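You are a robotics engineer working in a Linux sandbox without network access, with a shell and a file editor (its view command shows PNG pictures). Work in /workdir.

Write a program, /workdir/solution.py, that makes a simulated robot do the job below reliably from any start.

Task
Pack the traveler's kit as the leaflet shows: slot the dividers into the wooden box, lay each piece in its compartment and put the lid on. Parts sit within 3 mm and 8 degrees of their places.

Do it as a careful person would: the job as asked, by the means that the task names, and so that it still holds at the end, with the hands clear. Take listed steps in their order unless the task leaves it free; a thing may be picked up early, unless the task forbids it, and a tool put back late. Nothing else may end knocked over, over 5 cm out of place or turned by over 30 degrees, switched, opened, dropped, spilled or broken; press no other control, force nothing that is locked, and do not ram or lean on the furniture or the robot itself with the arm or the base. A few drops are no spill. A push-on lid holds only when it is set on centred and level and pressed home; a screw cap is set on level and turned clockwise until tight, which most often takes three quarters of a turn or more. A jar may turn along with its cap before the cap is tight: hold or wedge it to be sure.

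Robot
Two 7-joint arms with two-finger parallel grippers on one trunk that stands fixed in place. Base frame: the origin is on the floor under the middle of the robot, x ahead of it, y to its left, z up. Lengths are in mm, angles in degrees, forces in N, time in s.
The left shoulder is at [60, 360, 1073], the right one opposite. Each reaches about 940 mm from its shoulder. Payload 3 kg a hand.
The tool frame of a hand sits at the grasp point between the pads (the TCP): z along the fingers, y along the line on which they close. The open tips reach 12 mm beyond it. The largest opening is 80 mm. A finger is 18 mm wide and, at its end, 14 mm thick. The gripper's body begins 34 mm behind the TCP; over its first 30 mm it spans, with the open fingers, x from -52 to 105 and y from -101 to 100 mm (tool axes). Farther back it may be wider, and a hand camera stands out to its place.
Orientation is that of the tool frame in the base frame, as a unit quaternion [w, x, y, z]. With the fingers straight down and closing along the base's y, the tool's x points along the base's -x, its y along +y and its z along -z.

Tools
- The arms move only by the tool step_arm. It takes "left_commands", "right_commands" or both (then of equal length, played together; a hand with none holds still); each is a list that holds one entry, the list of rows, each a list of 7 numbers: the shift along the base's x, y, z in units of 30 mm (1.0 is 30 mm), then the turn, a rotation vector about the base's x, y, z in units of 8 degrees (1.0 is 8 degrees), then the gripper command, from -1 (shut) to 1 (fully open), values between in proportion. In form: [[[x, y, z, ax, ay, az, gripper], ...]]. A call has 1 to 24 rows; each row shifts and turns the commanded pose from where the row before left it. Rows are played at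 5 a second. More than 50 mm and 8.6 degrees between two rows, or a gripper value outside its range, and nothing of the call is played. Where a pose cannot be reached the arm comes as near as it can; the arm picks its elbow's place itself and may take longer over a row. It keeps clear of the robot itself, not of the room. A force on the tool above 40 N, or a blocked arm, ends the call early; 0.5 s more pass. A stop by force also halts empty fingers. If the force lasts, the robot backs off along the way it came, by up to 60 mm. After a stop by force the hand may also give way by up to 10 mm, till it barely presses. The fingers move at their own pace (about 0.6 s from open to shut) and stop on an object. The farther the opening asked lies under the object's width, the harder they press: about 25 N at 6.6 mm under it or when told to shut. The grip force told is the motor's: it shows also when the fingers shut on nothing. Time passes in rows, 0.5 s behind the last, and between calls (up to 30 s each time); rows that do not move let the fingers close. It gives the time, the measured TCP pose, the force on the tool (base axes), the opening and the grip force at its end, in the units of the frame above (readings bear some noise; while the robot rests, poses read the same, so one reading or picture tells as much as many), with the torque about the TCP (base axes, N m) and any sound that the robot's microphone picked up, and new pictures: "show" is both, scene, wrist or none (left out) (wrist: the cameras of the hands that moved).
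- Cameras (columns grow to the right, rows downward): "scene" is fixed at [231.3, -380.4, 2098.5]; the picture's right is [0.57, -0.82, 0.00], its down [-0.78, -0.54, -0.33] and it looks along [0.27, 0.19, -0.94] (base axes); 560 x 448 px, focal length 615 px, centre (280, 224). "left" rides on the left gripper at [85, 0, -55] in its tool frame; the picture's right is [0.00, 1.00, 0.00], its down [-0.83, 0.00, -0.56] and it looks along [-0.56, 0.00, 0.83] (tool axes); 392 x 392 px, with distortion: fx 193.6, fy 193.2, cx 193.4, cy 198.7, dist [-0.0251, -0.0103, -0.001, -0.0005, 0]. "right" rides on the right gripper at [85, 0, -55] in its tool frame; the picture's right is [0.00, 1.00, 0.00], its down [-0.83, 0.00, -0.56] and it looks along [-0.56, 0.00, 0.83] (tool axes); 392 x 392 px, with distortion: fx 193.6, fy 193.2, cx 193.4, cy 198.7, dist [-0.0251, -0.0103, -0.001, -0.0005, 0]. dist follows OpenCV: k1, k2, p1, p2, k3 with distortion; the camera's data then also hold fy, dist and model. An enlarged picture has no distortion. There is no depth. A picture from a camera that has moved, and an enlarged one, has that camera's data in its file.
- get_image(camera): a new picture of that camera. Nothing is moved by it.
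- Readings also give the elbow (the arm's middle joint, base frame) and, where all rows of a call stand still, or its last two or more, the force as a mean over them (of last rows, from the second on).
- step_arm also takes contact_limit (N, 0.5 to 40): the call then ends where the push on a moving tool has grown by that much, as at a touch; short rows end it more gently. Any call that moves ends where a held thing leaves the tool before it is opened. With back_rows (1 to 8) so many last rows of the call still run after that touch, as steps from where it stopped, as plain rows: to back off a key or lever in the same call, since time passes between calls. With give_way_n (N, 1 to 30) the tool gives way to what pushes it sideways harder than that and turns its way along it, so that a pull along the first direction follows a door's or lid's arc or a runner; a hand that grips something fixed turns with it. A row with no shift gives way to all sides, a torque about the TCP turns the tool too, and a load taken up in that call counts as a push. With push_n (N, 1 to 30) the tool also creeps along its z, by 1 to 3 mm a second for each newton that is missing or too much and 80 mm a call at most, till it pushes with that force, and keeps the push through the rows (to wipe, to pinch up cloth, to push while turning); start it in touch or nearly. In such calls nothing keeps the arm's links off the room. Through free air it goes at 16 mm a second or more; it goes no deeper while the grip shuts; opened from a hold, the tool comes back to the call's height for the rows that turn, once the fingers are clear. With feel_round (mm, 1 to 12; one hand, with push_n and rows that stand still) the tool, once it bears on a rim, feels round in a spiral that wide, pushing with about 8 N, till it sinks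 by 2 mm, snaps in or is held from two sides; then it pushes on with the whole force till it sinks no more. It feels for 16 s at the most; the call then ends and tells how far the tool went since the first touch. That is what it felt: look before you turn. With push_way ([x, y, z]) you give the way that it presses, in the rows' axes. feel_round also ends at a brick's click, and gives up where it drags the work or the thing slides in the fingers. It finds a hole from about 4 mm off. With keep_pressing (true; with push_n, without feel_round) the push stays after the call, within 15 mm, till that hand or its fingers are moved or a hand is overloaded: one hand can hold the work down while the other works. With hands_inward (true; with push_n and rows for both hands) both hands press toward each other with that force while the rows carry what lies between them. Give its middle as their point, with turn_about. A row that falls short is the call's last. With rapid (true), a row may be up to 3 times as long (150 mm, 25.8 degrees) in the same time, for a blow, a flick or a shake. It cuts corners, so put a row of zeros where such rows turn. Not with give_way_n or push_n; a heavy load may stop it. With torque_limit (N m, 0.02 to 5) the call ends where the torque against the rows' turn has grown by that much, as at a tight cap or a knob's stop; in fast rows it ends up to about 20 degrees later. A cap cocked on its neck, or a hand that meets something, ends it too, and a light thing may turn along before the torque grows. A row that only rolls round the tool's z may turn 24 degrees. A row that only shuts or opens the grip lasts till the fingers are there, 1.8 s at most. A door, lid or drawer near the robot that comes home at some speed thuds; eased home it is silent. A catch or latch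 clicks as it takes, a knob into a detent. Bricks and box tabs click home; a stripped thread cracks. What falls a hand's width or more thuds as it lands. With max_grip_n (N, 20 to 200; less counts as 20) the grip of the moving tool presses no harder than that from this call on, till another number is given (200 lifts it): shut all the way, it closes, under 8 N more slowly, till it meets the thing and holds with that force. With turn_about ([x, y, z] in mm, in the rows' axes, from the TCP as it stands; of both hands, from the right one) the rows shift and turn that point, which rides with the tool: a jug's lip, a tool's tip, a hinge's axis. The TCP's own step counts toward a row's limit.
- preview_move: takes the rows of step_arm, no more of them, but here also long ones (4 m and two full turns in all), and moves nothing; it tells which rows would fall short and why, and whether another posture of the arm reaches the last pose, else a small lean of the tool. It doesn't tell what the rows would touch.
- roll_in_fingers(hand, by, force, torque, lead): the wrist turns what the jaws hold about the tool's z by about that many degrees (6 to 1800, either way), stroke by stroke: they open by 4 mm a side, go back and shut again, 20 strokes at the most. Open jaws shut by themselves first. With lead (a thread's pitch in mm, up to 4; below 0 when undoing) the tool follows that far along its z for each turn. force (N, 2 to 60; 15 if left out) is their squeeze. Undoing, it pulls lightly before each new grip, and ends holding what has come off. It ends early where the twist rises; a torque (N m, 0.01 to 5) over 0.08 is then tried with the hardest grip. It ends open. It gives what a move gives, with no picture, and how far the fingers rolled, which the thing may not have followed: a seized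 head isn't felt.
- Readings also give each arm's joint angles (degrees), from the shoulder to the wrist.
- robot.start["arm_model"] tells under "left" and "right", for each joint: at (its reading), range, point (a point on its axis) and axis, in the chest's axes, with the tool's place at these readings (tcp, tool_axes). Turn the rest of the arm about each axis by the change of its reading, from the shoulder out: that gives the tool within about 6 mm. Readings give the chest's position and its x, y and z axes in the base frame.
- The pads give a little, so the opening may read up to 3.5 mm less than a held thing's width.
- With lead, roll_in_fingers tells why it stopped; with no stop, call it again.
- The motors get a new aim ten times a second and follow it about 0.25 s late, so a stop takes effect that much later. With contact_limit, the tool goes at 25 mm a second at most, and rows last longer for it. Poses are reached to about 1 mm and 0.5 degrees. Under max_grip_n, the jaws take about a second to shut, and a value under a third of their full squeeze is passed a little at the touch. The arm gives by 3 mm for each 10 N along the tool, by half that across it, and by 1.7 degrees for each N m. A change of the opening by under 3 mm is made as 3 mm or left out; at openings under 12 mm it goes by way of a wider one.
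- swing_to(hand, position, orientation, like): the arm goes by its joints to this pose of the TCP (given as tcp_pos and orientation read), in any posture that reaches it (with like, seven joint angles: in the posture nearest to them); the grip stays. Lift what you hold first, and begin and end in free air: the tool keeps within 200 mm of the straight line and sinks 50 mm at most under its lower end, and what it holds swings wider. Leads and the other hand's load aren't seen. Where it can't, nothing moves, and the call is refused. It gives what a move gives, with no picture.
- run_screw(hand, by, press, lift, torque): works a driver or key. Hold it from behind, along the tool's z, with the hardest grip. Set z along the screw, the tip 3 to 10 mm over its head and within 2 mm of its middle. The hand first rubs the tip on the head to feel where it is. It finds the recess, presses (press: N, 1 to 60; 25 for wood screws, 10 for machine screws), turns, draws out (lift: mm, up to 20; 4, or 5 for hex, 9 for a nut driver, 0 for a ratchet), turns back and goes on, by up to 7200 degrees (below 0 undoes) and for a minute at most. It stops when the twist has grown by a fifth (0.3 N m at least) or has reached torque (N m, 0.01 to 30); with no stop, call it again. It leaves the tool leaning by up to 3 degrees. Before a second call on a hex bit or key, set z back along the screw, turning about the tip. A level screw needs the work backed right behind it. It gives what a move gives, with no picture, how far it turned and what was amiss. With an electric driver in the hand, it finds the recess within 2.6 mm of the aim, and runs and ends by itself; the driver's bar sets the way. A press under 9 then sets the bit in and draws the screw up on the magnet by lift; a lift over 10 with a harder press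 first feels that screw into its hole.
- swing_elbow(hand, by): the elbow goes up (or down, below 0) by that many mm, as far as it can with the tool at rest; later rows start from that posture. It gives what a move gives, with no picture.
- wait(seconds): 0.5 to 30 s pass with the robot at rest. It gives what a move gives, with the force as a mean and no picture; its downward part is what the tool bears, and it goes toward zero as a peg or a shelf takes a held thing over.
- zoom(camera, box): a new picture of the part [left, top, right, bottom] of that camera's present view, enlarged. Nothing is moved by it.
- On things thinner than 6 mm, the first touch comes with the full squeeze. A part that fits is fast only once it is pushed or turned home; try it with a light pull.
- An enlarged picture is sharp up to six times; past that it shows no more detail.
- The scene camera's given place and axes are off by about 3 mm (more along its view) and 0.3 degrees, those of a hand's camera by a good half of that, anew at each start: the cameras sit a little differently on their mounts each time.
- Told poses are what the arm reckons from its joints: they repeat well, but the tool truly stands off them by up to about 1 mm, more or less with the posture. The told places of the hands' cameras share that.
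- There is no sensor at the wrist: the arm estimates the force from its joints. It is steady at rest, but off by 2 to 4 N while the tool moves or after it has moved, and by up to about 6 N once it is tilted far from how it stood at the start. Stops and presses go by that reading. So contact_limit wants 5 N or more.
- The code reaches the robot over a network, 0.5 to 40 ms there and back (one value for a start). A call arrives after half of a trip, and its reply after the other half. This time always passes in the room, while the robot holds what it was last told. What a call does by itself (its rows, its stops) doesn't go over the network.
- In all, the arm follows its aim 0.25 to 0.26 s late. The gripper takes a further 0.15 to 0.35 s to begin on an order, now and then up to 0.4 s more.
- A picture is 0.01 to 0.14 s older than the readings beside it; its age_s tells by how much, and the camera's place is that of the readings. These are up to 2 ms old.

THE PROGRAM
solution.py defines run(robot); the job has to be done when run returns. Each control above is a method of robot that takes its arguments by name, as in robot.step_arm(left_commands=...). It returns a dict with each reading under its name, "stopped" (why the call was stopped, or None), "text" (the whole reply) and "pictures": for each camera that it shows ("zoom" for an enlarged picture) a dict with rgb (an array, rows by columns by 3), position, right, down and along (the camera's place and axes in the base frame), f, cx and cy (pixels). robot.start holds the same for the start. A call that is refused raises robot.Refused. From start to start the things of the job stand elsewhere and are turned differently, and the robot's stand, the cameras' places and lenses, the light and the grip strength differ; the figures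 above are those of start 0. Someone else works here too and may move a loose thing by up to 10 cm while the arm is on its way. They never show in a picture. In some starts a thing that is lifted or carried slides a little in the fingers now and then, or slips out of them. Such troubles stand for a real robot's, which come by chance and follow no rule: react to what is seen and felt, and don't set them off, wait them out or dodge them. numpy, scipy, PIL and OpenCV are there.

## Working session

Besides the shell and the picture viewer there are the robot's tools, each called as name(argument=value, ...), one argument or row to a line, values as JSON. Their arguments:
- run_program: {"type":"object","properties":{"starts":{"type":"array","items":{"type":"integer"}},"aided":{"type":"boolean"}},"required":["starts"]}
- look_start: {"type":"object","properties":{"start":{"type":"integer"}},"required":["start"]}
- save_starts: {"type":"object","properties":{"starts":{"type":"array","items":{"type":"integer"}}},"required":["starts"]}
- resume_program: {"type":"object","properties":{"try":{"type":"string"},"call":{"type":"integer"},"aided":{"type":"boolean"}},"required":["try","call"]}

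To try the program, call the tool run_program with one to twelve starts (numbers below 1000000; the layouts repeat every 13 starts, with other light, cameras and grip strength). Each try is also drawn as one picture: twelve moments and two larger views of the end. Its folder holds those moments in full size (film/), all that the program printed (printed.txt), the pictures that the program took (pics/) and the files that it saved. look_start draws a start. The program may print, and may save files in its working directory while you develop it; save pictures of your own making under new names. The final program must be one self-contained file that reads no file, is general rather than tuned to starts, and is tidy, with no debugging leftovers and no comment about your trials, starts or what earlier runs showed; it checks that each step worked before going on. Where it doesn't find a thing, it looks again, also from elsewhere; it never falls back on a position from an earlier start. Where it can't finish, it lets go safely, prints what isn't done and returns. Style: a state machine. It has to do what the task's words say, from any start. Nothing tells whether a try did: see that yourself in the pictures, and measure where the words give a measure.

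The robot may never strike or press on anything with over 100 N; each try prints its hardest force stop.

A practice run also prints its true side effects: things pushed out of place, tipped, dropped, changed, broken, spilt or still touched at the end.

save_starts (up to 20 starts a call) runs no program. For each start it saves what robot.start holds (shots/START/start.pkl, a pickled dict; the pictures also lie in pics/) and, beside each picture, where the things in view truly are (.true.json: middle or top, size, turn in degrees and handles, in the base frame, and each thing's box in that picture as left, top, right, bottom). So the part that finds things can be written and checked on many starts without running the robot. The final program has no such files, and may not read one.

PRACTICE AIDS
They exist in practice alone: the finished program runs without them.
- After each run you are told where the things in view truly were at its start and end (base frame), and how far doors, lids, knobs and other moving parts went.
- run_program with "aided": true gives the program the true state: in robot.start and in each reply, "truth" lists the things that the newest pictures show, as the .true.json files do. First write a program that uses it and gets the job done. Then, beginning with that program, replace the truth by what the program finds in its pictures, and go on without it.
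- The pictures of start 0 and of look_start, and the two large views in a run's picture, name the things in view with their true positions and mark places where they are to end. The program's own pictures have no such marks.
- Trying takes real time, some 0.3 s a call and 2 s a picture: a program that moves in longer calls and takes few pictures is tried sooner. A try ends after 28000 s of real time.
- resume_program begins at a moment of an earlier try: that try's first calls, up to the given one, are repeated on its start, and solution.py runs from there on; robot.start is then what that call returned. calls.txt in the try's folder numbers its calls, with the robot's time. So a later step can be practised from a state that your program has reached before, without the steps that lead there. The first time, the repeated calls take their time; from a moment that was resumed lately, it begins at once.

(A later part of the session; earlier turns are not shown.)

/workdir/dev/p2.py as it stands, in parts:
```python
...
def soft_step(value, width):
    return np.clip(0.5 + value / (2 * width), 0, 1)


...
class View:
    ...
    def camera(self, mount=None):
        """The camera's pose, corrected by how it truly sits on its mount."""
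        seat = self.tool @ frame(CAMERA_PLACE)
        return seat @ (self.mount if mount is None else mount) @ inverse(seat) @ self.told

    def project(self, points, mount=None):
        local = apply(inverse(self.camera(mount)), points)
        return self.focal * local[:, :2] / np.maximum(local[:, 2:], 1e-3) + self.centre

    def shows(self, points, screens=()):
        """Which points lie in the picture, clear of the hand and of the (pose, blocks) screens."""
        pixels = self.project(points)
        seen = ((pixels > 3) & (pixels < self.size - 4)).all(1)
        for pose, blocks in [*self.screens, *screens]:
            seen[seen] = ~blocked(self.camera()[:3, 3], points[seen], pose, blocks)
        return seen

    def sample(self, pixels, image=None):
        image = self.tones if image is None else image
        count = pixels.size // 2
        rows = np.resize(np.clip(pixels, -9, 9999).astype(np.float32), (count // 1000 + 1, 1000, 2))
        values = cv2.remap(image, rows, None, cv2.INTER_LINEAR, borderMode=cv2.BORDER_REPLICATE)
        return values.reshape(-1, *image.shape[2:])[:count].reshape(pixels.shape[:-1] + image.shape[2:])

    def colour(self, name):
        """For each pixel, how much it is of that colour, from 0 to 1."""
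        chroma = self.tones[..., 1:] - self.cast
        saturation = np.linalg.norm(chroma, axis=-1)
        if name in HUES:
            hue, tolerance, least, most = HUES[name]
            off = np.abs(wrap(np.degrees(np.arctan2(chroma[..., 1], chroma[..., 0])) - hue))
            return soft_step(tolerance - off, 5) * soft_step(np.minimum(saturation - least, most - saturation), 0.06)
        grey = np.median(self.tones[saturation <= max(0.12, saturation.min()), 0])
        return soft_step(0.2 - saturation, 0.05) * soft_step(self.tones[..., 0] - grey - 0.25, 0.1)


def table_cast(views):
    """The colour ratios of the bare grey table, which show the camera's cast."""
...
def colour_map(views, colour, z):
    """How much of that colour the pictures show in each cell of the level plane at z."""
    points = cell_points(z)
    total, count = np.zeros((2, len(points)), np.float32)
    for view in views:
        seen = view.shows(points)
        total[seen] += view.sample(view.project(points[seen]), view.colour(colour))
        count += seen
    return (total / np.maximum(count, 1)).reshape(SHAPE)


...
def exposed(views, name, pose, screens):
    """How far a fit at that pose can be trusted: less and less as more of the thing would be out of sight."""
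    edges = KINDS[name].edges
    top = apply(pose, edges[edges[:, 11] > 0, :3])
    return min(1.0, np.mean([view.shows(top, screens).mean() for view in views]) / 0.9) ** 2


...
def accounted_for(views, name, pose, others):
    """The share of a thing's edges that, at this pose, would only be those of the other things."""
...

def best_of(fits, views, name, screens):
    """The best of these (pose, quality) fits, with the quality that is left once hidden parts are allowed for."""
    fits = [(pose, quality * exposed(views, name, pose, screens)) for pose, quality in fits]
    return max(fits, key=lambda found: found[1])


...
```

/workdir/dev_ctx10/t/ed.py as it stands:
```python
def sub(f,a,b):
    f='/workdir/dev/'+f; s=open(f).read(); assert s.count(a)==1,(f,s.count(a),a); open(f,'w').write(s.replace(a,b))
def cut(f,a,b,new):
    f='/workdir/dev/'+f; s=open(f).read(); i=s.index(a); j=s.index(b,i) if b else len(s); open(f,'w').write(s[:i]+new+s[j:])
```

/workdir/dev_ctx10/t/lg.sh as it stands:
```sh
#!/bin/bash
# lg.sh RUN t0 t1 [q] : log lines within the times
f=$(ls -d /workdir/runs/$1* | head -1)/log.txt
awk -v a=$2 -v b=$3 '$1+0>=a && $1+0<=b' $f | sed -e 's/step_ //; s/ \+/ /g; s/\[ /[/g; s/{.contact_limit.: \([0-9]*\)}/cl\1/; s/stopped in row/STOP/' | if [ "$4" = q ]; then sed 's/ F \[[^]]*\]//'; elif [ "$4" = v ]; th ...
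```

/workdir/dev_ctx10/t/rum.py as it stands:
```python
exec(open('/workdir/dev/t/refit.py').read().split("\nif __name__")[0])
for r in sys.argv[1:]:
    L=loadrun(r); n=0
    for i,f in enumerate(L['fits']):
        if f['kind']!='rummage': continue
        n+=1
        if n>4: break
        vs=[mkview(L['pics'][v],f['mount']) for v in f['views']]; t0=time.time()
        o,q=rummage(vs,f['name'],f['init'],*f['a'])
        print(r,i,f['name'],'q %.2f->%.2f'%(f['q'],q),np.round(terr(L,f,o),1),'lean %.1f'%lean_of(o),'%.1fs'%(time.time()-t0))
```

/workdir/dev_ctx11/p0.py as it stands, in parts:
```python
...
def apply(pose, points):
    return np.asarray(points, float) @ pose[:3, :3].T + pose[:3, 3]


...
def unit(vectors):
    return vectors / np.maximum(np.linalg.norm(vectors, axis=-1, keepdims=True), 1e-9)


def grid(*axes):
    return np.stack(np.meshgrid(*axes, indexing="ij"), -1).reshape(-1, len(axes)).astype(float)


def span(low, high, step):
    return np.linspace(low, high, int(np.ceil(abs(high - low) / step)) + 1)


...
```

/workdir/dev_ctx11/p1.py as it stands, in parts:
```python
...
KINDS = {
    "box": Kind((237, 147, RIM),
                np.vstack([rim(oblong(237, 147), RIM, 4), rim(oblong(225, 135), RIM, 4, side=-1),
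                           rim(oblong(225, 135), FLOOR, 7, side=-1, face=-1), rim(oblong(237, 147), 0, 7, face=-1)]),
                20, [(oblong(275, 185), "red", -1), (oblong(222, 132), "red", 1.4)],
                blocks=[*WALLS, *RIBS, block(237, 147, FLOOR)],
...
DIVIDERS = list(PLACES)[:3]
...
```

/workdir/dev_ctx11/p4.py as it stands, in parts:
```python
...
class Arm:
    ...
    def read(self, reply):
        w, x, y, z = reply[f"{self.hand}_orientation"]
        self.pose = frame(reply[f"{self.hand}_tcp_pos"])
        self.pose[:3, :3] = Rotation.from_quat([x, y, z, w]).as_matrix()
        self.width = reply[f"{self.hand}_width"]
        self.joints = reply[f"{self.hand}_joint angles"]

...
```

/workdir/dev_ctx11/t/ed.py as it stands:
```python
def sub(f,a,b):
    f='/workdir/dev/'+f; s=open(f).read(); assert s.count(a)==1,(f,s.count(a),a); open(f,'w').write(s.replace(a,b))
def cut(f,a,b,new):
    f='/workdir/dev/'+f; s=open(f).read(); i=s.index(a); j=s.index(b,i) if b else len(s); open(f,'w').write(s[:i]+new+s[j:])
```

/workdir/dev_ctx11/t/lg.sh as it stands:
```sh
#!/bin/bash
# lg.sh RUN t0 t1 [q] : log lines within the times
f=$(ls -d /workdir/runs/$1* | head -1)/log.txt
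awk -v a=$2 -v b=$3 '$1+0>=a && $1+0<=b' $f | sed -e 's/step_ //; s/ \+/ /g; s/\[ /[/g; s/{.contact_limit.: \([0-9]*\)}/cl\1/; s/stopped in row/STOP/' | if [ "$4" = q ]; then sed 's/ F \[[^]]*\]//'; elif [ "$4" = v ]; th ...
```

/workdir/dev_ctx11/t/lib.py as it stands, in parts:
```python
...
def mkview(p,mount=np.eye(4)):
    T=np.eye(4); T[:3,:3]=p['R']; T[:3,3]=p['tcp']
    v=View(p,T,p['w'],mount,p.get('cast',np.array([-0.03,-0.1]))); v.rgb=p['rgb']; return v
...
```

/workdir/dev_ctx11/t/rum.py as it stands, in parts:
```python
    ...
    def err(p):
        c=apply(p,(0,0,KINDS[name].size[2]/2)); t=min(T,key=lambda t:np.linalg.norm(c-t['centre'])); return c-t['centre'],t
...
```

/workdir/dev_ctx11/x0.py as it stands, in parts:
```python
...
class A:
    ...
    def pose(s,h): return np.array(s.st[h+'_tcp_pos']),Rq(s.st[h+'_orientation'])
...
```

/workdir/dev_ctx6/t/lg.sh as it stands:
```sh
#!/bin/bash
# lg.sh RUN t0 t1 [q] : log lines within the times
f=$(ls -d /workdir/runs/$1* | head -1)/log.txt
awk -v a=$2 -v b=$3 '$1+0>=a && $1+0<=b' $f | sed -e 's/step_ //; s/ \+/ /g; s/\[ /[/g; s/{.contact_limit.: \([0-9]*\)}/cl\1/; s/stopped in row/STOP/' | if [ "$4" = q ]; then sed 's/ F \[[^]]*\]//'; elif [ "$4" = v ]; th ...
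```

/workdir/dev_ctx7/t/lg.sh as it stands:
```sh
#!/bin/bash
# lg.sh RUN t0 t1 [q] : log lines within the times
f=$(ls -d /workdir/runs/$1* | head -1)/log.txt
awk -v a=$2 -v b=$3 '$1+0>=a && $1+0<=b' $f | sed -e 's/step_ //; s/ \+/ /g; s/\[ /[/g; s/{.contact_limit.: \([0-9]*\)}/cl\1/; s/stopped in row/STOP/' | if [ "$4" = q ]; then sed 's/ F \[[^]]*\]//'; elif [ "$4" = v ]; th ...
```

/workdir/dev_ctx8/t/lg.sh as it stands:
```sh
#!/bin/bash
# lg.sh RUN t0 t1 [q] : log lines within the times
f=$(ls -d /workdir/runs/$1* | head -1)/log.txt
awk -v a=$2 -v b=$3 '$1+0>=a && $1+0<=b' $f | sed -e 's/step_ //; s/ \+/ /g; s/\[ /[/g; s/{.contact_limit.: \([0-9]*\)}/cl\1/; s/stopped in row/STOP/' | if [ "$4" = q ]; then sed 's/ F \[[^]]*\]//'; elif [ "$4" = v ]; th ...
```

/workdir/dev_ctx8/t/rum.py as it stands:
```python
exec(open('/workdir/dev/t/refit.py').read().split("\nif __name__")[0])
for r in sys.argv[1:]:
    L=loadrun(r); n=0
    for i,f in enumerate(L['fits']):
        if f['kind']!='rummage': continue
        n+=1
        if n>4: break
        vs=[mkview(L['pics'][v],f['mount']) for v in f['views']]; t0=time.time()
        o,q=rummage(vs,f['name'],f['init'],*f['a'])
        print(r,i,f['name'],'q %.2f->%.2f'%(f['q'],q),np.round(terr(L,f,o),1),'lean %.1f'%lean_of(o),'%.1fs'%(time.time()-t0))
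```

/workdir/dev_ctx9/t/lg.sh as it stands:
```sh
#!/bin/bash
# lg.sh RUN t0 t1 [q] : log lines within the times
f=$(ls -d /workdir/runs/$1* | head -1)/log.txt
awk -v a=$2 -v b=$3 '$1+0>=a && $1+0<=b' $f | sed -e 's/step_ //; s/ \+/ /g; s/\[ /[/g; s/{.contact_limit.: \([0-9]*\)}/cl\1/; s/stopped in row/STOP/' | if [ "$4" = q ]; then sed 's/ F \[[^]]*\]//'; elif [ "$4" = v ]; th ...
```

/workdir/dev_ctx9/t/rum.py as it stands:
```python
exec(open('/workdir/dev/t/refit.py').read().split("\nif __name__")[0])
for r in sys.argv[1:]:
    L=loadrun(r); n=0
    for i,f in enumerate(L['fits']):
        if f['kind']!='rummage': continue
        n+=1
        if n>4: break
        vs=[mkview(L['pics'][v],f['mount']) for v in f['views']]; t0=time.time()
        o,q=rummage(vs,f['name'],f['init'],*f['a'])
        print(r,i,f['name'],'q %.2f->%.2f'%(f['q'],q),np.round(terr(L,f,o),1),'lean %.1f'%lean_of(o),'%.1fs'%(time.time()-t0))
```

```bash
cd /workdir; W=190 dev/t/lg.sh 046_start131 150 245 | grep -v "fit.* \(pink\|stamp\|teal\|red\|tree\|bee\|manila\|key\)" | head -70; W=190 dev/t/lg.sh 046_start131 371 398
```

```text
 163.5 #101 r n1 [677.1, 100.4, 930.4] yaw 36.7 lean 0.1 w 79.9 F [3.1, -0.4, 1.5] 
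 164.2 #102 r n1 [677.2, 101.1, 910.8] yaw 36.7 lean 0.2 w 79.9 F [1.5, 1.2, 4.0] 
 165.2 fit33 long divider v[17] q0.75 [684.7 106.8 739.4] -78.8/58.6 moved [-0.2 -0. -0.4] -0.0 err [-3.1 -3.3 -2.9] 0.2 tilt 127
 165.2 STATE choose long divider
 166.9 #105 r n1 [677.1, 101.1, 910.5] yaw 36.7 lean 0.2 w 79.9 F [1.4, 1.0, 3.8] 
 167.9 fit34 long divider v[18] q0.21 [684.8 106.8 739.4] -78.8/58.6 moved [0.1 -0. 0.1] 0.0 err [-3. -3.4 -2.9] 0.2 tilt 127
 167.9 SETBACK the long divider is not where it was
 167.9 >> Setback: the long divider is not where it was.
 167.9 STATE recover long divider
 168.7 #108 r n1 [677.1, 101.1, 910.5] yaw 36.7 lean 0.2 w 79.9 F [1.3, 1.0, 3.7] 
 169.4 #109 r n1 [677.1, 101.1, 910.5] yaw 36.7 lean 0.2 w 79.9 F [1.4, 1.0, 3.8] 
 169.4 STATE survey long divider
 171.1 #110 r n6 [673.4, 98.7, 1084.9] yaw 36.7 lean 0.2 w 79.9 F [-1.6, 0.1, 3.2] 
 172.5 #111 r n4 [567.2, 37.6, 1084.3] yaw 38.2 lean 0.3 w 79.9 F [2.6, -0.7, 2.1] 
 175.6 #114 r n8 [672.5, -160.7, 1085.0] yaw 18.1 lean 0.1 w 79.9 F [-1.0, 1.0, 1.1] 
 178.4 #117 r n6 [705.0, -348.0, 1085.0] yaw -2.1 lean 0.3 w 79.9 F [2.8, 2.7, 0.5] 
 179.6 #118 swing r n0 [704.8, -347.8, 1084.7] yaw -1.9 lean 0.0 w 79.9 F [2.6, 1.8, 0.4] 
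 180.6 #119 r n2 [705.6, -382.1, 1085.1] yaw -1.9 lean 0.1 w 79.9 F [1.9, 2.8, 1.0] 
 181.6 fit35 box v[19, 20, 21] q0.98 [762.2 -111.9 740.1] 118.1/0.0 moved [-1.1 -1.9 0.1] -4.9 err [-0.8 0.1 0.1] -179.9 tilt 0
 181.6 fit36 lid v[19, 20, 21] q0.99 [824. 148.5 740. ] 75.1/0.0 moved [-0. 0.2 0. ] -0.1 err [-0. 0.5 -10.5] -179.9 tilt 0
 181.6 fit37 divider rest v[19, 20, 21] q0.77 [637.1 129.7 740. ] 101.0/0.0 moved [0. 0.4 0. ] -0.0 
 181.6 dividers {'long ': [676.0, 136.0, 102.0], 'first': [637.0, 129.0, 102.0], 'secon': [604.0, 122.0, 102.0]}
 184.8 #122 r n2 [705.1, -348.4, 1084.7] yaw -1.9 lean 0.0 w 79.9 F [0.5, 0.3, 0.7] 
 186.9 #123 r n8 [682.0, -94.9, 1085.2] yaw 19.9 lean 0.1 w 79.9 F [2.6, 0.7, 2.3] 
 188.1 #124 swing r n0 [681.9, -95.2, 1084.9] yaw 19.9 lean 0.3 w 79.9 F [2.8, 1.0, 1.4] 
 190.1 #125 r n7 [659.2, 118.2, 1084.6] yaw 38.5 lean 0.2 w 79.9 F [2.1, 0.3, 0.6] 
 190.8 #126 r n1 [659.5, 117.5, 1084.5] yaw 38.5 lean 0.1 w 79.9 F [1.4, 0.1, 0.2] 
 192.4 #127 r n5 [662.3, 119.5, 930.5] yaw 38.5 lean 0.1 w 79.9 F [1.7, 0.6, 2.8] 
 194.3 #130 r n2 [684.4, 91.0, 930.6] yaw 35.9 lean 0.2 w 79.9 F [-0.5, 1.4, 1.0] 
 195.3 rummage46 long divider v[22, 23] q0.43 [694.2 119. 741.1] -78.1/0.9 moved [-9.3 22.7 1.1] -1.4 err [-2.8 6.8 4.1] 0.9 tilt 127
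 195.3 rummage47 long divider v[22, 23] q0.73 [685.1 103.1 740.6] -78.0/64.9 moved [4.1 10.2 0.6] -1.2 err [-2.1 -7. -2.8] 1.0 tilt 127
 216.0 #133 r n1 [678.3, 98.3, 930.2] yaw 36.4 lean 0.2 w 79.9 F [2.3, -0.3, 2.9] 
 216.7 #134 r n1 [678.5, 99.0, 910.3] yaw 36.4 lean 0.0 w 79.9 F [1.2, 0.9, 4.6] 
 217.7 fit48 long divider v[24] q0.69 [684.8 103.1 740.4] -77.9/64.9 moved [-0.1 0. -0.3] 0.0 err [-2.5 -7. -2.9] 1.1 tilt 127
 217.7 STATE choose long divider
 219.4 #137 r n1 [678.5, 99.0, 910.1] yaw 36.4 lean 0.0 w 79.9 F [1.3, 0.6, 4.4] 
 220.4 fit49 long divider v[25] q0.67 [684.8 103.1 740.4] -77.9/64.9 moved [-0. 0. 0.] 0.0 err [-2.4 -7. -2.9] 1.1 tilt 127
 220.4 STATE plan_packing long divider
 221.8 #140 r n4 [678.2, 99.0, 1020.2] yaw 36.4 lean 0.0 w 79.9 F [3.3, 0.5, 1.9] 
 224.0 #141 r n8 [578.5, -120.8, 1019.8] yaw 18.3 lean 0.3 w 79.9 F [2.0, 0.4, 0.4] 
 226.1 #142 r n8 [479.8, -339.7, 1020.3] yaw -0.0 lean 0.3 w 79.9 F [3.0, 1.5, 2.1] 
 226.9 #143 swing r n0 [479.8, -339.6, 1020.5] yaw 0.1 lean 0.3 w 79.9 F [2.5, 1.3, 2.0] 
 226.9 STATE fetch long divider
 228.8 #144 l n7 [551.5, 317.4, 1049.8] yaw -39.2 lean 6.6 w 40.1 F [-0.4, 1.4, 1.3] 
 229.6 #145 swing l n0 [551.2, 317.7, 1049.7] yaw -39.1 lean 6.7 w 40.1 F [-0.6, 1.4, 1.8] 
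 231.6 #146 l n7 [672.5, 205.6, 1050.3] yaw -77.9 lean 13.2 w 40.1 F [-0.2, 0.9, 1.6] 
 232.5 #147 swing l n0 [672.9, 205.5, 1049.9] yaw -77.8 lean 13.3 w 40.1 F [-1.6, -0.3, 1.9] 
 234.4 #148 l n7 [673.0, 205.7, 829.2] yaw -77.8 lean 13.4 w 40.1 F [-3.0, -0.1, 0.8] 
 235.4 fit50 long divider v[26] q0.57 [688. 103.8 742. ] -78.3/64.9 moved [-0.1 0. 3.7] -0.0 err [0.8 -6.3 -1.4] 0.7 tilt 127
 236.8 #151 l n4 [677.0, 206.7, 776.1] yaw -78.3 lean 13.3 w 30.9 F [-2.1, 1.1, 2.5] 
 238.5 #152 l n6 [677.1, 206.1, 758.4] yaw -78.3 lean 13.3 w 30.9 F [-2.4, -0.8, 1.9] cl10 
 239.8 #153 l n1 [677.8, 206.6, 761.8] yaw -78.2 lean 13.1 w 2.4 F [-3.0, 0.9, 10.1] 
 239.8 SETBACK the fingers found no long divider
 239.8 >> Setback: the fingers found no long divider.
 239.8 STATE recover long divider
 242.1 #154 l n1 [677.5, 206.8, 761.9] yaw -78.2 lean 13.1 w 10.5 F [-3.1, 0.7, 2.2] 
 244.4 #155 l n9 [677.2, 206.6, 829.8] yaw -78.2 lean 13.1 w 10.5 F [-2.3, 0.6, -1.1] 
 244.4 STATE survey long divider
 371.9 #229 r n1 [689.6, 83.3, 930.1] yaw 35.4 lean 0.3 w 79.9 F [0.9, 1.9, 2.8] 
 372.7 #230 r n1 [689.9, 82.7, 910.5] yaw 34.9 lean 0.2 w 79.9 F [0.5, 2.7, 2.7] 
 373.7 fit80 long divider v[40] q0.59 [723.2 106.2 758. ] 102.0/88.2 moved [1. 0. -1.1] -0.0 err [15.4 -9.1 7.3] 180.0 tilt 180
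 373.7 STATE choose long divider
 375.3 #233 r n1 [689.7, 82.6, 910.1] yaw 34.9 lean 0.2 w 79.9 F [0.4, 2.7, 2.8] 
 376.3 fit81 long divider v[41] q0.60 [723.3 106.1 758. ] 101.9/88.2 moved [-0.1 0. -0.1] -0.0 err [15.5 -9.2 7.3] 179.9 tilt 180
 376.3 STATE plan_packing long divider
 377.7 #236 r n4 [689.4, 83.0, 1021.0] yaw 34.9 lean 0.2 w 79.9 F [3.2, -0.2, 2.3] 
 379.8 #237 r n8 [576.1, -145.9, 1020.0] yaw 16.2 lean 0.3 w 79.9 F [3.1, 2.7, 1.4] 
 381.9 #238 r n7 [479.4, -340.2, 1020.5] yaw 0.1 lean 0.3 w 79.9 F [2.8, 1.1, 0.4] 
 382.7 #239 swing r n0 [479.7, -339.9, 1020.4] yaw 0.1 lean 0.3 w 79.9 F [2.5, 1.1, 0.5] 
 382.7 STATE fetch long divider
 384.6 #240 l n7 [559.9, 318.9, 1049.9] yaw -39.3 lean 0.5 w 39.4 F [-1.9, 0.2, -0.1] 
 386.7 #241 l n7 [690.8, 208.1, 1049.6] yaw -78.1 lean 1.0 w 39.4 F [-2.7, 0.9, 1.4] 
 388.6 #242 l n7 [691.0, 208.0, 828.1] yaw -78.0 lean 1.0 w 39.4 F [-1.1, -1.2, 0.6] 
 389.6 fit82 long divider v[42] q0.68 [722.6 105.9 758. ] 101.7/88.2 moved [-0. 0. 0.7] 0.0 err [14.9 -9.3 7.3] 179.7 tilt 180
 390.8 #245 l n3 [690.5, 208.7, 780.2] yaw -78.0 lean 1.0 w 31.6 F [-2.8, -0.1, 0.3] 
 392.5 #246 l n6 [690.4, 208.6, 762.6] yaw -78.0 lean 1.0 w 31.6 F [-1.8, 1.0, 0.5] cl10 
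 393.6 #247 l n1 [690.2, 208.6, 763.4] yaw -78.6 lean 0.9 w 2.4 F [-0.7, 0.9, 2.4] 
 393.6 SETBACK the fingers found no long divider
 393.6 >> Setback: the fingers found no long divider.
 393.6 STATE recover long divider
 394.7 #248 l n1 [690.5, 208.6, 762.4] yaw -78.6 lean 0.9 w 10.2 F [-2.6, 1.5, 1.6] 
 397.0 #249 l n9 [690.4, 209.1, 828.2] yaw -78.6 lean 0.9 w 10.2 F [-3.3, -0.1, 0.2] 
 397.0 STATE survey long divider
```

```bash
cd /workdir; cat dev/t/show.py | head -30; python3 dev/t/show.py 046_start131 f47 f49 f50 f80 f82 p38 -s 520 -c 3
```

```text
# usage: show.py RUN fitids(f12) / picids(p3) ... [-s size] [-c cols]
exec(open('/workdir/dev/t/lib.py').read())
def loadrun(r):
    d=glob.glob(f'/workdir/runs/{r}*')[0]
    L=pickle.load(open(d+'/log.pkl','rb'))
    for p in L['pics']: p['rgb']=cv2.imdecode(p['png'],1)
    return L
if __name__=='__main__':
    a=sys.argv[2:]; size=448; cols=3
    if '-s' in a: i=a.index('-s'); size=int(a[i+1]); del a[i:i+2]
    if '-c' in a: i=a.index('-c'); cols=int(a[i+1]); del a[i:i+2]
    L=loadrun(sys.argv[1]); ims=[];lab=[]
    for x in a:
        if x[0]=='p': ims.append(L['pics'][int(x[1:])]['rgb']); lab.append(x)
        else:
            im={}
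            for y in x[1:].split('+'):
                f=L['fits'][int(y)]
                for vi in f['views']:
                    v=mkview(L['pics'][vi],f['mount'])
                    im[vi]=draw(v,f['out'],KINDS[f['name']].edges,[(f['out'],WALLS)] if f['name']=='box' else [],im=im.get(vi))
            for vi in im: ims.append(im[vi]); lab.append(f'{x} p{vi}')
    ims=[(255*(i/255.)**0.7) for i in ims]
    mont(ims,cols,'a.png',lab,size)
```

View /workdir/view/a.png

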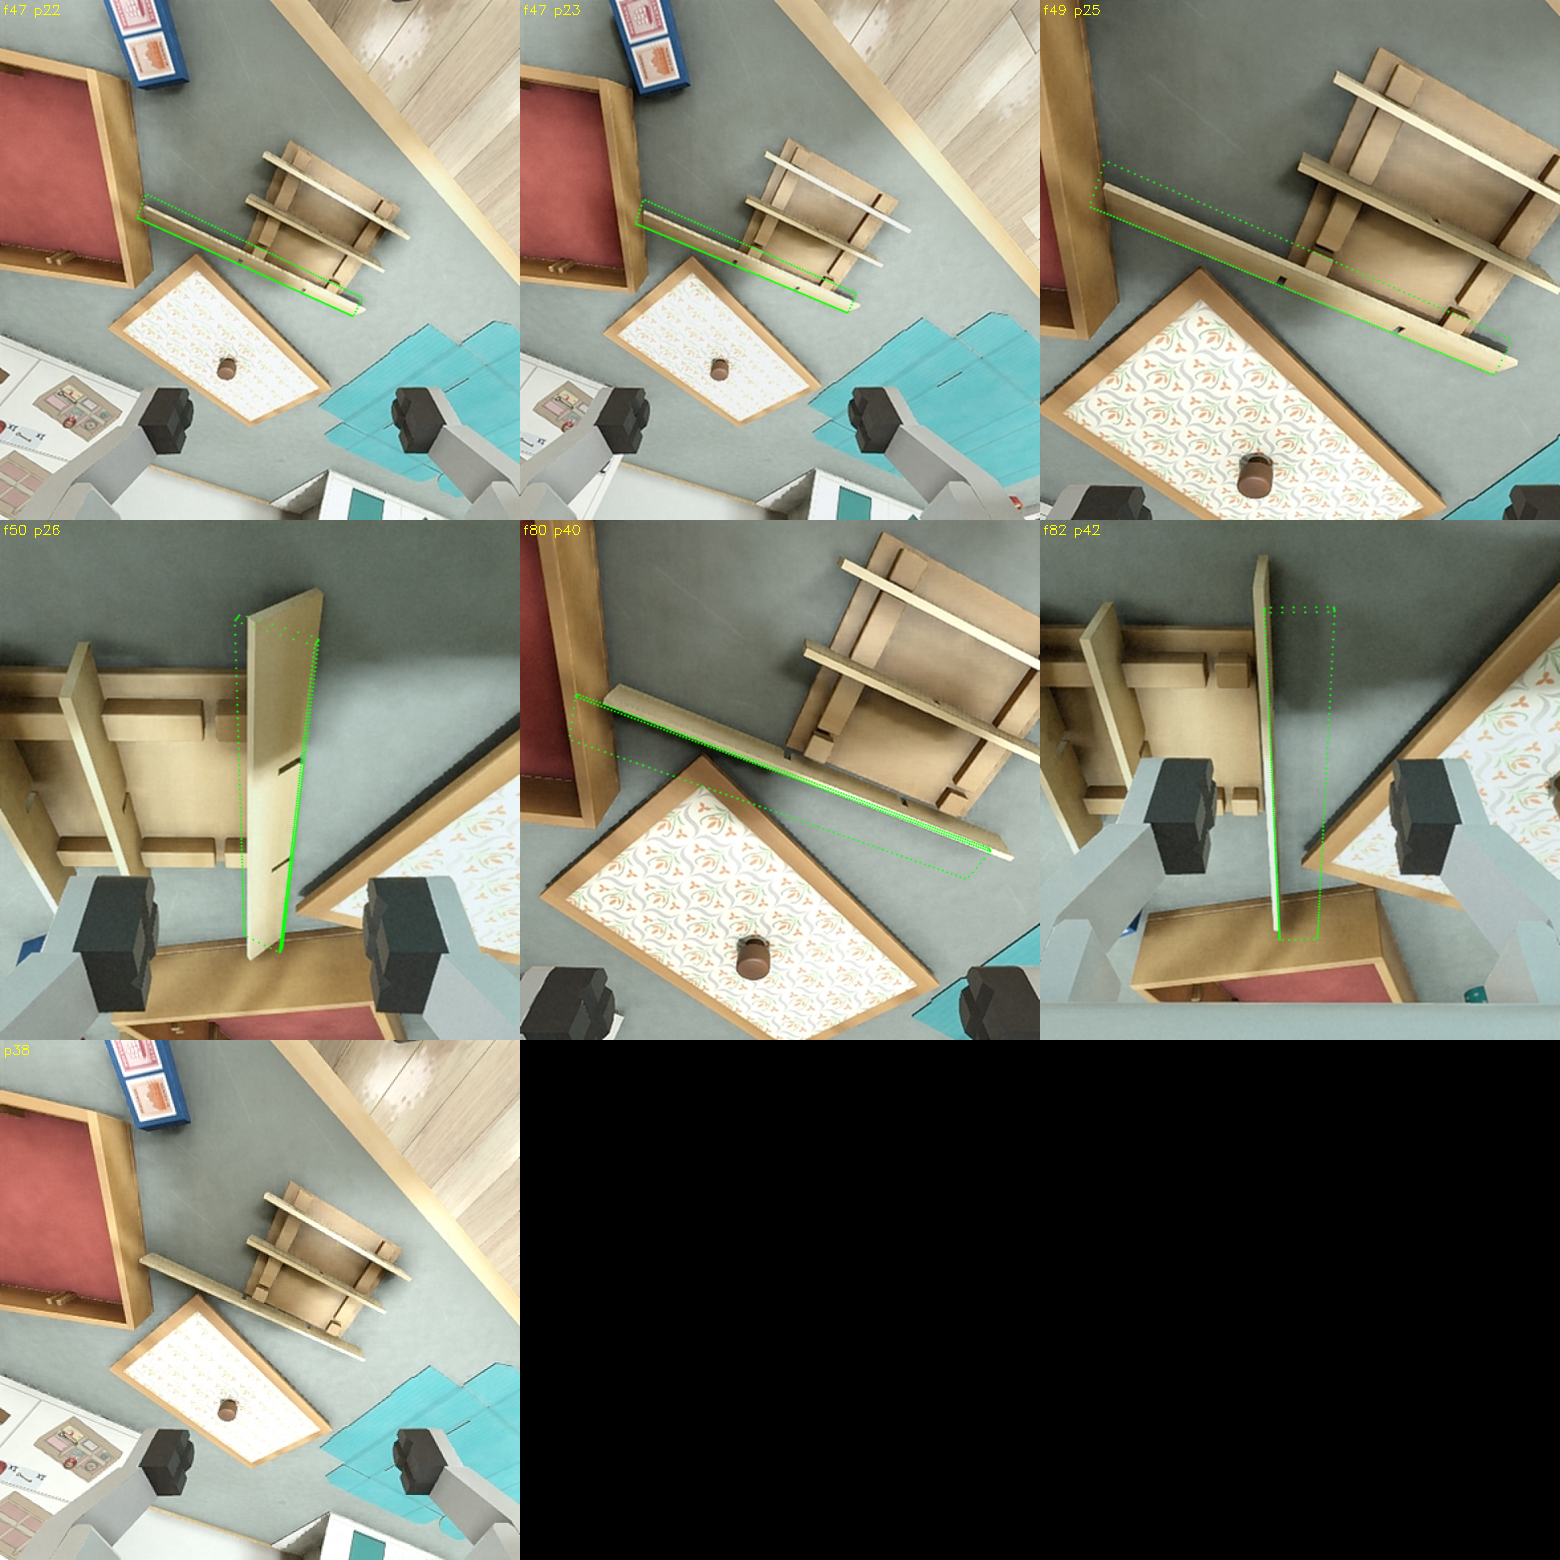

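```bash
cd /workdir; grep "rummage\|fit.* long" runs/046_start131/log.txt | cut -c1-170 | sed 's/ \+/ /g'; cat dev/t/rum.py
```

```text
 100.6 fit19 long divider v[11] q1.00 [670.8 136.4 744. ] -78.6/0.0 moved [-0. -0.2 0. ] 0.0 err [-0.2 0.4 0. ] 0.4 tilt 0
 143.7 rummage31 long divider v[15, 16] q0.42 [694.1 120.7 740.8] -78.3/0.6 moved [-11. 23. 0.8] -1.5 err [-2.9 8.6 3.8] 0.7 tilt 127
 143.7 rummage32 long divider v[15, 16] q0.78 [685.1 106.7 739.6] -78.8/58.6 moved [ 0.5 11. -0.4] -2.1 err [-2.7 -3.4 -2.7] 0.2 tilt 127
 165.2 fit33 long divider v[17] q0.75 [684.7 106.8 739.4] -78.8/58.6 moved [-0.2 -0. -0.4] -0.0 err [-3.1 -3.3 -2.9] 0.2 tilt 127
 167.9 fit34 long divider v[18] q0.21 [684.8 106.8 739.4] -78.8/58.6 moved [ 0.1 -0. 0.1] 0.0 err [-3. -3.4 -2.9] 0.2 tilt 127
 195.3 rummage46 long divider v[22, 23] q0.43 [694.2 119. 741.1] -78.1/0.9 moved [-9.3 22.7 1.1] -1.4 err [-2.8 6.8 4.1] 0.9 tilt 127
 195.3 rummage47 long divider v[22, 23] q0.73 [685.1 103.1 740.6] -78.0/64.9 moved [ 4.1 10.2 0.6] -1.2 err [-2.1 -7. -2.8] 1.0 tilt 127
 217.7 fit48 long divider v[24] q0.69 [684.8 103.1 740.4] -77.9/64.9 moved [-0.1 0. -0.3] 0.0 err [-2.5 -7. -2.9] 1.1 tilt 127
 220.4 fit49 long divider v[25] q0.67 [684.8 103.1 740.4] -77.9/64.9 moved [-0. 0. 0.] 0.0 err [-2.4 -7. -2.9] 1.1 tilt 127
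 235.4 fit50 long divider v[26] q0.57 [688. 103.8 742. ] -78.3/64.9 moved [-0.1 0. 3.7] -0.0 err [ 0.8 -6.3 -1.4] 0.7 tilt 127
 278.2 rummage62 long divider v[30, 31] q0.48 [697. 112.6 738.7] -78.0/0.0 moved [-2.5 24. -1.3] -1.2 err [ 0. -0.4 -1.3] 0.0 tilt 180
 278.2 rummage63 long divider v[30, 31] q0.76 [694.8 115.6 764.4] -77.7/62.5 moved [-5.9 22.5 24.4] -1.0 err [-11.7 0.4 8.3] 0.3 tilt 180
 300.2 fit64 long divider v[32] q0.40 [696.1 114.5 765. ] -78.6/62.5 moved [ 1.3 -0. -1.2] 0.0 err [-10.4 -0.5 8.9] -0.6 tilt 180
 302.9 fit65 long divider v[33] q0.39 [696.1 114.8 765. ] -78.6/62.5 moved [-0.3 0. -0. ] -0.0 err [-10.5 -0.2 8.9] -0.6 tilt 180
 316.1 fit66 long divider v[34] q0.25 [698.4 115.3 766.2] -78.4/62.5 moved [-0.1 0. -2.7] 0.0 err [-8.1 0.3 10.2] -0.4 tilt 180
 352.5 rummage78 long divider v[38, 39] q0.48 [694.8 102.1 748.2] -78.2/0.7 moved [ 7.3 19.5 8.2] -1.4 err [ -2.2 -10.8 8.2] -0.2 tilt 180
 352.5 rummage79 long divider v[38, 39] q0.67 [722.3 105. 758. ] 102.5/88.2 moved [10.8 46.9 18. ] 179.2 err [ 14.6 -10.4 7.4] -179.5 tilt 180
 373.7 fit80 long divider v[40] q0.59 [723.2 106.2 758. ] 102.0/88.2 moved [ 1. 0. -1.1] -0.0 err [15.4 -9.1 7.3] 180.0 tilt 180
 376.3 fit81 long divider v[41] q0.60 [723.3 106.1 758. ] 101.9/88.2 moved [-0.1 0. -0.1] -0.0 err [15.5 -9.2 7.3] 179.9 tilt 180
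 389.6 fit82 long divider v[42] q0.68 [722.6 105.9 758. ] 101.7/88.2 moved [-0. 0. 0.7] 0.0 err [14.9 -9.3 7.3] 179.7 tilt 180
 430.4 rummage94 long divider v[46, 47] q0.64 [709.3 115.4 739.1] -78.5/0.3 moved [-2.3 36.6 -0.9] -1.7 err [ 0.3 0.4 -0.9] 0.5 tilt 180
 430.4 rummage95 long divider v[46, 47] q0.72 [733.4 121.1 755.2] 102.7/88.7 moved [-2.4 61.4 15.2] 179.4 err [13.7 3.7 4.4] -178.3 tilt 180
 451.0 fit96 long divider v[48] q0.28 [735. 120.7 755.2] 102.2/88.7 moved [-0.8 -0. -1.4] -0.0 err [15.3 3.3 4.4] -178.8 tilt 180
 480.3 rummage108 long divider v[52, 53] q0.64 [709.3 116. 739.1] -78.9/1.1 moved [-2.9 36.8 -0.9] -2.1 err [ 0.3 1.2 -0.9] 0.1 tilt 180
 480.3 rummage109 long divider v[52, 53] q0.71 [735. 120.4 753. ] 102.4/89.1 moved [-1.3 62.7 13. ] 179.1 err [15.2 3. 2.2] -178.6 tilt 180
 501.1 fit110 long divider v[54] q0.57 [735.9 123.3 753. ] 101.7/89.1 moved [ 2.7 0. -1.5] -0.0 err [16.1 6. 2.1] -179.3 tilt 180
 504.5 fit111 long divider v[55] q0.58 [736.2 121.2 753. ] 101.8/89.1 moved [-2.1 -0. 0.1] 0.0 err [16.4 3.9 2.2] -179.2 tilt 180
 517.8 fit112 long divider v[56] q0.63 [732.2 120.3 753. ] 101.4/89.1 moved [-0.1 -0. 4.1] -0.0 err [12.4 3.1 2.2] -179.6 tilt 180
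 559.7 rummage124 long divider v[60, 61] q0.55 [714.9 102.8 756.2] -83.7/9.7 moved [11.2 39.2 16.2] -7.0 err [ -6.5 -12.4 16. ] -4.7 tilt 180
 559.7 rummage125 long divider v[60, 61] q0.64 [731.4 119.5 743. ] 101.0/30.4 moved [-1.3 59. 3. ] 177.8 err [4.9 1.5 1.5] 180.0 tilt 180
 580.4 fit126 long divider v[62] q0.99 [731.8 119.5 742.4] 101.1/30.4 moved [-0.1 0. -0.8] 0.0 err [5.3 1.4 0.9] -179.9 tilt 180
 616.1 fit130 long divider v[66] q1.00 [732. 119.1 742.1] 101.2/30.4 moved [-0.4 0. -0.4] 0.0 err [5.6 1. 0.5] -179.8 tilt 180
 630.2 fit131 long divider v[67] q0.70 [732.6 119.1 741.2] 101.1/30.4 moved [-0.1 0. -1. ] 0.0 err [ 6.1 1.1 -0.4] -179.9 tilt 180
 671.7 rummage143 long divider v[71, 72] q0.57 [728.3 95.4 766.2] -83.7/30.4 moved [21.4 50.6 26.2] -6.9 err [ -4.2 -21.8 24.7] -4.7 tilt 180
 671.7 rummage144 long divider v[71, 72] q0.73 [727.4 157.9 747.4] 96.4/71.8 moved [-39.6 64. 7.4] 173.2 err [10.7 41.7 -0.2] 175.4 tilt 180
 693.0 fit145 long divider v[73] q0.44 [729.9 159.7 748. ] 94.9/71.5 moved [1.3 0. 2.8] 0.0 err [13.2 43.1 0.5] 173.9 tilt 180
 696.1 fit146 long divider v[74] q0.41 [729.7 160.7 747.8] 94.9/71.5 moved [ 1. 0. -0.2] -0.0 err [13. 44.1 0.3] 173.9 tilt 180
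 711.7 fit147 long divider v[75] q0.29 [734. 161.3 749.2] 94.6/71.4 moved [ 0.1 -0. 4.6] 0.0 err [17.3 44.7 1.7] 173.6 tilt 180
exec(open('/workdir/dev/t/show.py').read().split("\nif __name__")[0])
import multiprocessing as mp
TN.update({'first short divider':'short divider','second short divider':'short divider'})
def job(a):
    r,i=a; L=loadrun(r); f=L['rum'][i]; name=f['name']
    vs=[mkview(L['pics'][v],f['mount']) for v in f['views']]; t0=time.time()
    others={n:p for n,p in f['poses'].items() if n!=name}
    tries=rummage(vs,name,f['start'],f['ground'].astype(np.float32),f['screens'])
    tries=[(p,(q-accounted_for(vs,name,p,others))*exposed(vs,name,p,f['screens'])) for p,q in tries]
    T=[t for t in L['pics'][f['views'][-1]]['truth'] if t['name']==TN[name] and 'size' in t]
    def err(p):
        c=apply(p,(0,0,KINDS[name].size[2]/2)); t=min(T,key=lambda t:np.linalg.norm(c-t['centre'])); return c-t['centre'],t
    if not T: return f'{r} {i} no truth'
    p,q=max(tries,key=lambda t:t[1]); e,t=err(p)
    wrong=max([q for p,q in tries if np.linalg.norm(err(p)[0])>8],default=0)
    return f"{r[:3]}/{r[-3:]} {i} {name[:5]} q{q:.2f} wrong {wrong:.2f} err {e.round(1)} tilt {np.degrees(np.arccos(p[2,2])):.0f}/{t['tilt']} {time.time()-t0:.0f}s"
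if __name__=='__main__':
    J=[]
    for pat in sys.argv[1:]:
      for d in sorted(glob.glob('/workdir/runs/'+pat+'*')):
        r=d.split('/')[-1]; L=pickle.load(open(d+'/log.pkl','rb')); seen=[]
        for i,f in enumerate(L.get('rum',[])):
            T=sorted(tuple(t['centre']) for t in L['pics'][f['views'][-1]]['truth'] or [] if t['name']==TN[f['name']] and 'size' in t)
            key=(f['name'],np.array(T).mean(0) if T else np.zeros(3))
            if any(k[0]==key[0] and np.linalg.norm(k[1]-key[1])<4 for k in seen): continue
            seen.append(key); J.append((r,i))
    with mp.Pool(2) as P:
        for s in P.imap(job,J): print(s,flush=True)
```

```bash
cd /workdir; python3 - <<'E'
exec(open('/workdir/dev/t/ed.py').read())
sub('p2.py','''def best_of(fits''','''def wooden(views, name, pose, screens):
    """How much of a divider at this pose would lie on wood in the pictures; 1 for any other thing."""
    if name not in DIVIDERS:
        return 1.0
    points = apply(pose, grid(np.linspace(-0.47, 0.47, 30) * KINDS[name].size[0], [0], span(3, 19, 4)))
    wood = [view.colour("wood", view.sample(view.project(points))[view.shows(points, screens)]) for view in views]
    return np.concatenate([[0], *wood]).mean()


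def best_of(fits''')
sub('p2.py','''    def colour(self, name):
        """For each pixel, how much it is of that colour, from 0 to 1."""
        chroma = self.tones[..., 1:] - self.cast''','''    def colour(self, name, tones):
        """For each of these tones, how much it is of that colour, from 0 to 1."""
        chroma = tones[..., 1:] - self.cast''')
sub('p2.py','''        grey = np.median(self.tones[saturation <= max(0.12, saturation.min()), 0])
        return soft_step(0.2 - saturation, 0.05) * soft_step(self.tones[..., 0] - grey - 0.25, 0.1)''','''        grey = np.median(tones[saturation <= max(0.12, saturation.min()), 0])
        return soft_step(0.2 - saturation, 0.05) * soft_step(tones[..., 0] - grey - 0.25, 0.1)''')
sub('p2.py','view.colour(colour))','view.colour(colour, view.tones))')
s=open('/workdir/dev/t/rum.py').read()
s=s.replace("    tries=[(p,(q-accounted_for(vs,name,p,others))*exposed(vs,name,p,f['screens'])) for p,q in tries]",
"    tries=[(p,(q-accounted_for(vs,name,p,others))*exposed(vs,name,p,f['screens'])) for p,q in tries]\n    old=max(tries,key=lambda t:t[1]); tries=[(p,q*min(wooden(vs,name,p,f['screens'])/.85,1)**2) for p,q in tries]")
s=s.replace('''{time.time()-t0:.0f}s"''','''wood {wooden(vs,name,p,f['screens']):.2f} | old q{old[1]:.2f} err {np.linalg.norm(err(old[0])[0]):.0f} wood {wooden(vs,name,old[0],f['screens']):.2f}"''')
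s=s.replace("vs=[mkview(L['pics'][v],f['mount']) for v in f['views']]; t0","cast=table_cast([mkview(p) for p in L['pics'][:3]])\n    vs=[mkview(dict(L['pics'][v],cast=cast),f['mount']) for v in f['views']]; t0").replace("name=f['name']\n    cast","name=f['name']; cast")
open('/workdir/dev/t/rum.py','w').write(s)
E
time OMP_NUM_THREADS=1 timeout 570 python3 dev/t/rum.py 046_ 044_
```

```text
046/131 0 long  q0.64 wrong 0.40 err [-2.7 -3.4 -2.7] tilt 59/127 wood 0.77 | old q0.78 err 5 wood 0.77
046/131 4 long  q0.64 wrong 0.62 err [ 0.3  0.4 -0.9] tilt 0/180 wood 0.93 | old q0.72 err 15 wood 0.25
046/131 6 long  q0.55 wrong 0.55 err [ -6.5 -12.4  16. ] tilt 10/180 wood 0.90 | old q0.64 err 5 wood 0.34
046/131 7 long  q0.54 wrong 0.54 err [ -6.4 -16.8  16.9] tilt 8/180 wood 0.85 | old q0.73 err 43 wood 0.20
046/132 0 long  q0.52 wrong 0.46 err [ 0.   1.  -0.6] tilt 4/5 wood 0.92 | old q0.58 err 10 wood 0.60
046/132 2 first q0.98 wrong 0.24 err [0.6 0.9 0.8] tilt 91/90 wood 0.92 | old q0.98 err 1 wood 0.92
046/132 3 secon q0.42 wrong 0.42 err [-216.3  143.2  -23.3] tilt 55/0 wood 1.00 | old q0.42 err 260 wood 1.00
046/133 0 long  q0.80 wrong 0.39 err [0.3 0.9 0.3] tilt 18/18 wood 0.99 | old q0.80 err 1 wood 0.99
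046/133 1 long  q0.84 wrong 0.80 err [ 1.   0.4 -0.5] tilt 1/0 wood 0.97 | old q0.84 err 1 wood 0.97
046/133 2 first q0.69 wrong 0.46 err [ 0.4  0.6 -0.3] tilt 95/90 wood 0.94 | old q0.69 err 1 wood 0.94
046/133 3 secon q0.93 wrong 0.57 err [-0.   0.4  0.4] tilt 10/10 wood 0.90 | old q0.93 err 1 wood 0.90
046/136 0 long  q0.62 wrong 0.19 err [ 1.6 -0.  -1.8] tilt 93/90 wood 0.68 | old q0.96 err 2 wood 0.68
046/136 1 first q0.74 wrong 0.59 err [0.2 0.3 0.9] tilt 0/0 wood 0.82 | old q0.81 err 1 wood 0.82
046/136 2 secon q0.98 wrong 0.55 err [ 0.1 -0.4  1.2] tilt 90/90 wood 0.96 | old q0.98 err 1 wood 0.96
046/137 0 secon q0.20 wrong 0.20 err [  -6.1 -663.1   -5.1] tilt 98/0 wood 0.64 | old q0.47 err 649 wood 0.10
046/137 7 long  q0.00 wrong 0.00 err [ -85.2 -648.3    0.7] tilt 3/0 wood 0.11 | old q0.17 err 654 wood 0.11
044/131 0 long  q0.62 wrong 0.61 err [-0.3 -0.6 -1.3] tilt 0/0 wood 0.97 | old q0.62 err 1 wood 0.97
044/131 1 first q0.86 wrong 0.39 err [ 0.1 -0.1 -0.3] tilt 92/90 wood 0.93 | old q0.86 err 0 wood 0.93
044/132 0 long  q0.61 wrong 0.42 err [-0.4  1.  -1.2] tilt 134/136 wood 0.96 | old q0.61 err 2 wood 0.96
044/132 3 first q0.46 wrong 0.46 err [ 15.  -19.1  -2.8] tilt 4/8 wood 1.00 | old q0.46 err 24 wood 1.00
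044/133 0 long  q0.89 wrong 0.49 err [0.1 0.5 1. ] tilt 89/88 wood 0.91 | old q0.89 err 1 wood 0.91
044/133 3 long  q0.94 wrong 0.65 err [ 0.3 -0.1  0.5] tilt 87/88 wood 0.90 | old q0.94 err 1 wood 0.90
044/133 6 long  q0.95 wrong 0.59 err [0.2 0.2 0.8] tilt 87/88 wood 0.91 | old q0.95 err 1 wood 0.91
044/134 0 long  q0.74 wrong 0.48 err [-0.8  1.1  1.2] tilt 1/0 wood 0.91 | old q0.74 err 2 wood 0.91
044/134 1 first q0.96 wrong 0.43 err [ 0.2 -1.   0.2] tilt 94/88 wood 0.96 | old q0.96 err 1 wood 0.96
044/134 2 secon q0.97 wrong 0.49 err [ 0.3 -0.3 -0.7] tilt 89/86 wood 0.87 | old q0.97 err 1 wood 0.87
044/135 0 long  q0.48 wrong 0.29 err [ 1.1 -0.8 -0.8] tilt 17/15 wood 0.78 | old q0.58 err 2 wood 0.78
044/135 1 first q0.48 wrong 0.38 err [ 1.2 -0.2 -0. ] tilt 9/9 wood 0.65 | old q0.81 err 1 wood 0.65
044/135 2 secon q0.74 wrong 0.60 err [ 1.3  0.3 -0.2] tilt 5/7 wood 0.89 | old q0.74 err 1 wood 0.89
real	2m37.773s
user	4m53.632s
sys	0m12.062s
```

```bash
cd /workdir; python3 - <<'E'
exec(open('/workdir/dev/t/ed.py').read())
cut('p2.py','def wooden(','def best_of(fits','''def wooden(views, name, pose, screens):
    """From 0 to 1, how well the colours bear out a divider at this pose; a face seen edge-on tells nothing."""
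    points = apply(pose, grid(np.linspace(-0.47, 0.47, 30) * KINDS[name].size[0], [0], span(3, 19, 4)))
    wood = face = 0.3 * len(points)
    for view in views if name in DIVIDERS else ():
        weights = np.abs(unit(points - view.camera()[:3, 3]) @ pose[:3, 1]) * view.shows(points, screens)
        wood += weights @ view.colour("wood", view.sample(view.project(points)))
        face += weights.sum()
    return min(wood / face / 0.8, 1.0)


''')
s=open('/workdir/dev/t/rum.py').read()
s=s.replace("min(wooden(vs,name,p,f['screens'])/.85,1)**2","wooden(vs,name,p,f['screens'])")
open('/workdir/dev/t/rum.py','w').write(s)
E
grep -n "def best_of" dev/p2.py; time OMP_NUM_THREADS=1 timeout 570 python3 dev/t/rum.py 046_ 044_ | cut -c1-110
```

```text
353:def best_of(fits, views, name, screens):
046/131 0 long  q0.78 wrong 0.42 err [-2.7 -3.4 -2.7] tilt 59/127 wood 1.00 | old q0.78 err 5 wood 1.00
046/131 4 long  q0.64 wrong 0.62 err [ 0.3  0.4 -0.9] tilt 0/180 wood 1.00 | old q0.72 err 15 wood 0.47
046/131 6 long  q0.64 wrong 0.55 err [4.9 1.5 1.5] tilt 30/180 wood 1.00 | old q0.64 err 5 wood 1.00
046/131 7 long  q0.60 wrong 0.57 err [5.8 2.3 2.1] tilt 146/180 wood 0.99 | old q0.73 err 43 wood 0.42
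046/132 0 long  q0.52 wrong 0.47 err [ 0.   1.  -0.6] tilt 4/5 wood 1.00 | old q0.58 err 10 wood 0.81
046/132 2 first q0.98 wrong 0.40 err [0.6 0.9 0.8] tilt 91/90 wood 1.00 | old q0.98 err 1 wood 1.00
046/132 3 secon q0.42 wrong 0.42 err [-216.3  143.2  -23.3] tilt 55/0 wood 1.00 | old q0.42 err 260 wood 1.00
046/133 0 long  q0.80 wrong 0.46 err [0.3 0.9 0.3] tilt 18/18 wood 1.00 | old q0.80 err 1 wood 1.00
046/133 1 long  q0.84 wrong 0.80 err [ 1.   0.4 -0.5] tilt 1/0 wood 1.00 | old q0.84 err 1 wood 1.00
046/133 2 first q0.69 wrong 0.50 err [ 0.4  0.6 -0.3] tilt 95/90 wood 1.00 | old q0.69 err 1 wood 1.00
046/133 3 secon q0.93 wrong 0.57 err [-0.   0.4  0.4] tilt 10/10 wood 1.00 | old q0.93 err 1 wood 1.00
046/136 0 long  q0.90 wrong 0.39 err [ 1.6 -0.  -1.8] tilt 93/90 wood 0.94 | old q0.96 err 2 wood 0.94
046/136 1 first q0.81 wrong 0.73 err [0.2 0.3 0.9] tilt 0/0 wood 1.00 | old q0.81 err 1 wood 1.00
046/136 2 secon q0.98 wrong 0.64 err [ 0.1 -0.4  1.2] tilt 90/90 wood 1.00 | old q0.98 err 1 wood 1.00
046/137 0 secon q0.30 wrong 0.30 err [  -6.1 -663.1   -5.1] tilt 98/0 wood 0.87 | old q0.47 err 649 wood 0.28
046/137 7 long  q0.07 wrong 0.07 err [ -85.2 -648.3    0.7] tilt 3/0 wood 0.42 | old q0.17 err 654 wood 0.42
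044/131 0 long  q0.62 wrong 0.61 err [-0.3 -0.6 -1.3] tilt 0/0 wood 1.00 | old q0.62 err 1 wood 1.00
044/131 1 first q0.86 wrong 0.45 err [ 0.1 -0.1 -0.3] tilt 92/90 wood 1.00 | old q0.86 err 0 wood 1.00
044/132 0 long  q0.61 wrong 0.42 err [-0.4  1.  -1.2] tilt 134/136 wood 1.00 | old q0.61 err 2 wood 1.00
044/132 3 first q0.46 wrong 0.46 err [ 15.  -19.1  -2.8] tilt 4/8 wood 1.00 | old q0.46 err 24 wood 1.00
044/133 0 long  q0.89 wrong 0.52 err [0.1 0.5 1. ] tilt 89/88 wood 1.00 | old q0.89 err 1 wood 1.00
044/133 3 long  q0.94 wrong 0.67 err [ 0.3 -0.1  0.5] tilt 87/88 wood 1.00 | old q0.94 err 1 wood 1.00
044/133 6 long  q0.95 wrong 0.63 err [0.2 0.2 0.8] tilt 87/88 wood 1.00 | old q0.95 err 1 wood 1.00
044/134 0 long  q0.74 wrong 0.51 err [-0.8  1.1  1.2] tilt 1/0 wood 1.00 | old q0.74 err 2 wood 1.00
044/134 1 first q0.96 wrong 0.51 err [ 0.2 -1.   0.2] tilt 94/88 wood 1.00 | old q0.96 err 1 wood 1.00
044/134 2 secon q0.97 wrong 0.59 err [ 0.3 -0.3 -0.7] tilt 89/86 wood 1.00 | old q0.97 err 1 wood 1.00
044/135 0 long  q0.58 wrong 0.51 err [ 1.1 -0.8 -0.8] tilt 17/15 wood 1.00 | old q0.58 err 2 wood 1.00
044/135 1 first q0.81 wrong 0.66 err [ 1.2 -0.2 -0. ] tilt 9/9 wood 1.00 | old q0.81 err 1 wood 1.00
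044/135 2 secon q0.74 wrong 0.60 err [ 1.3  0.3 -0.2] tilt 5/7 wood 1.00 | old q0.74 err 1 wood 1.00
real	2m53.055s
user	5m21.870s
sys	0m12.675s
```

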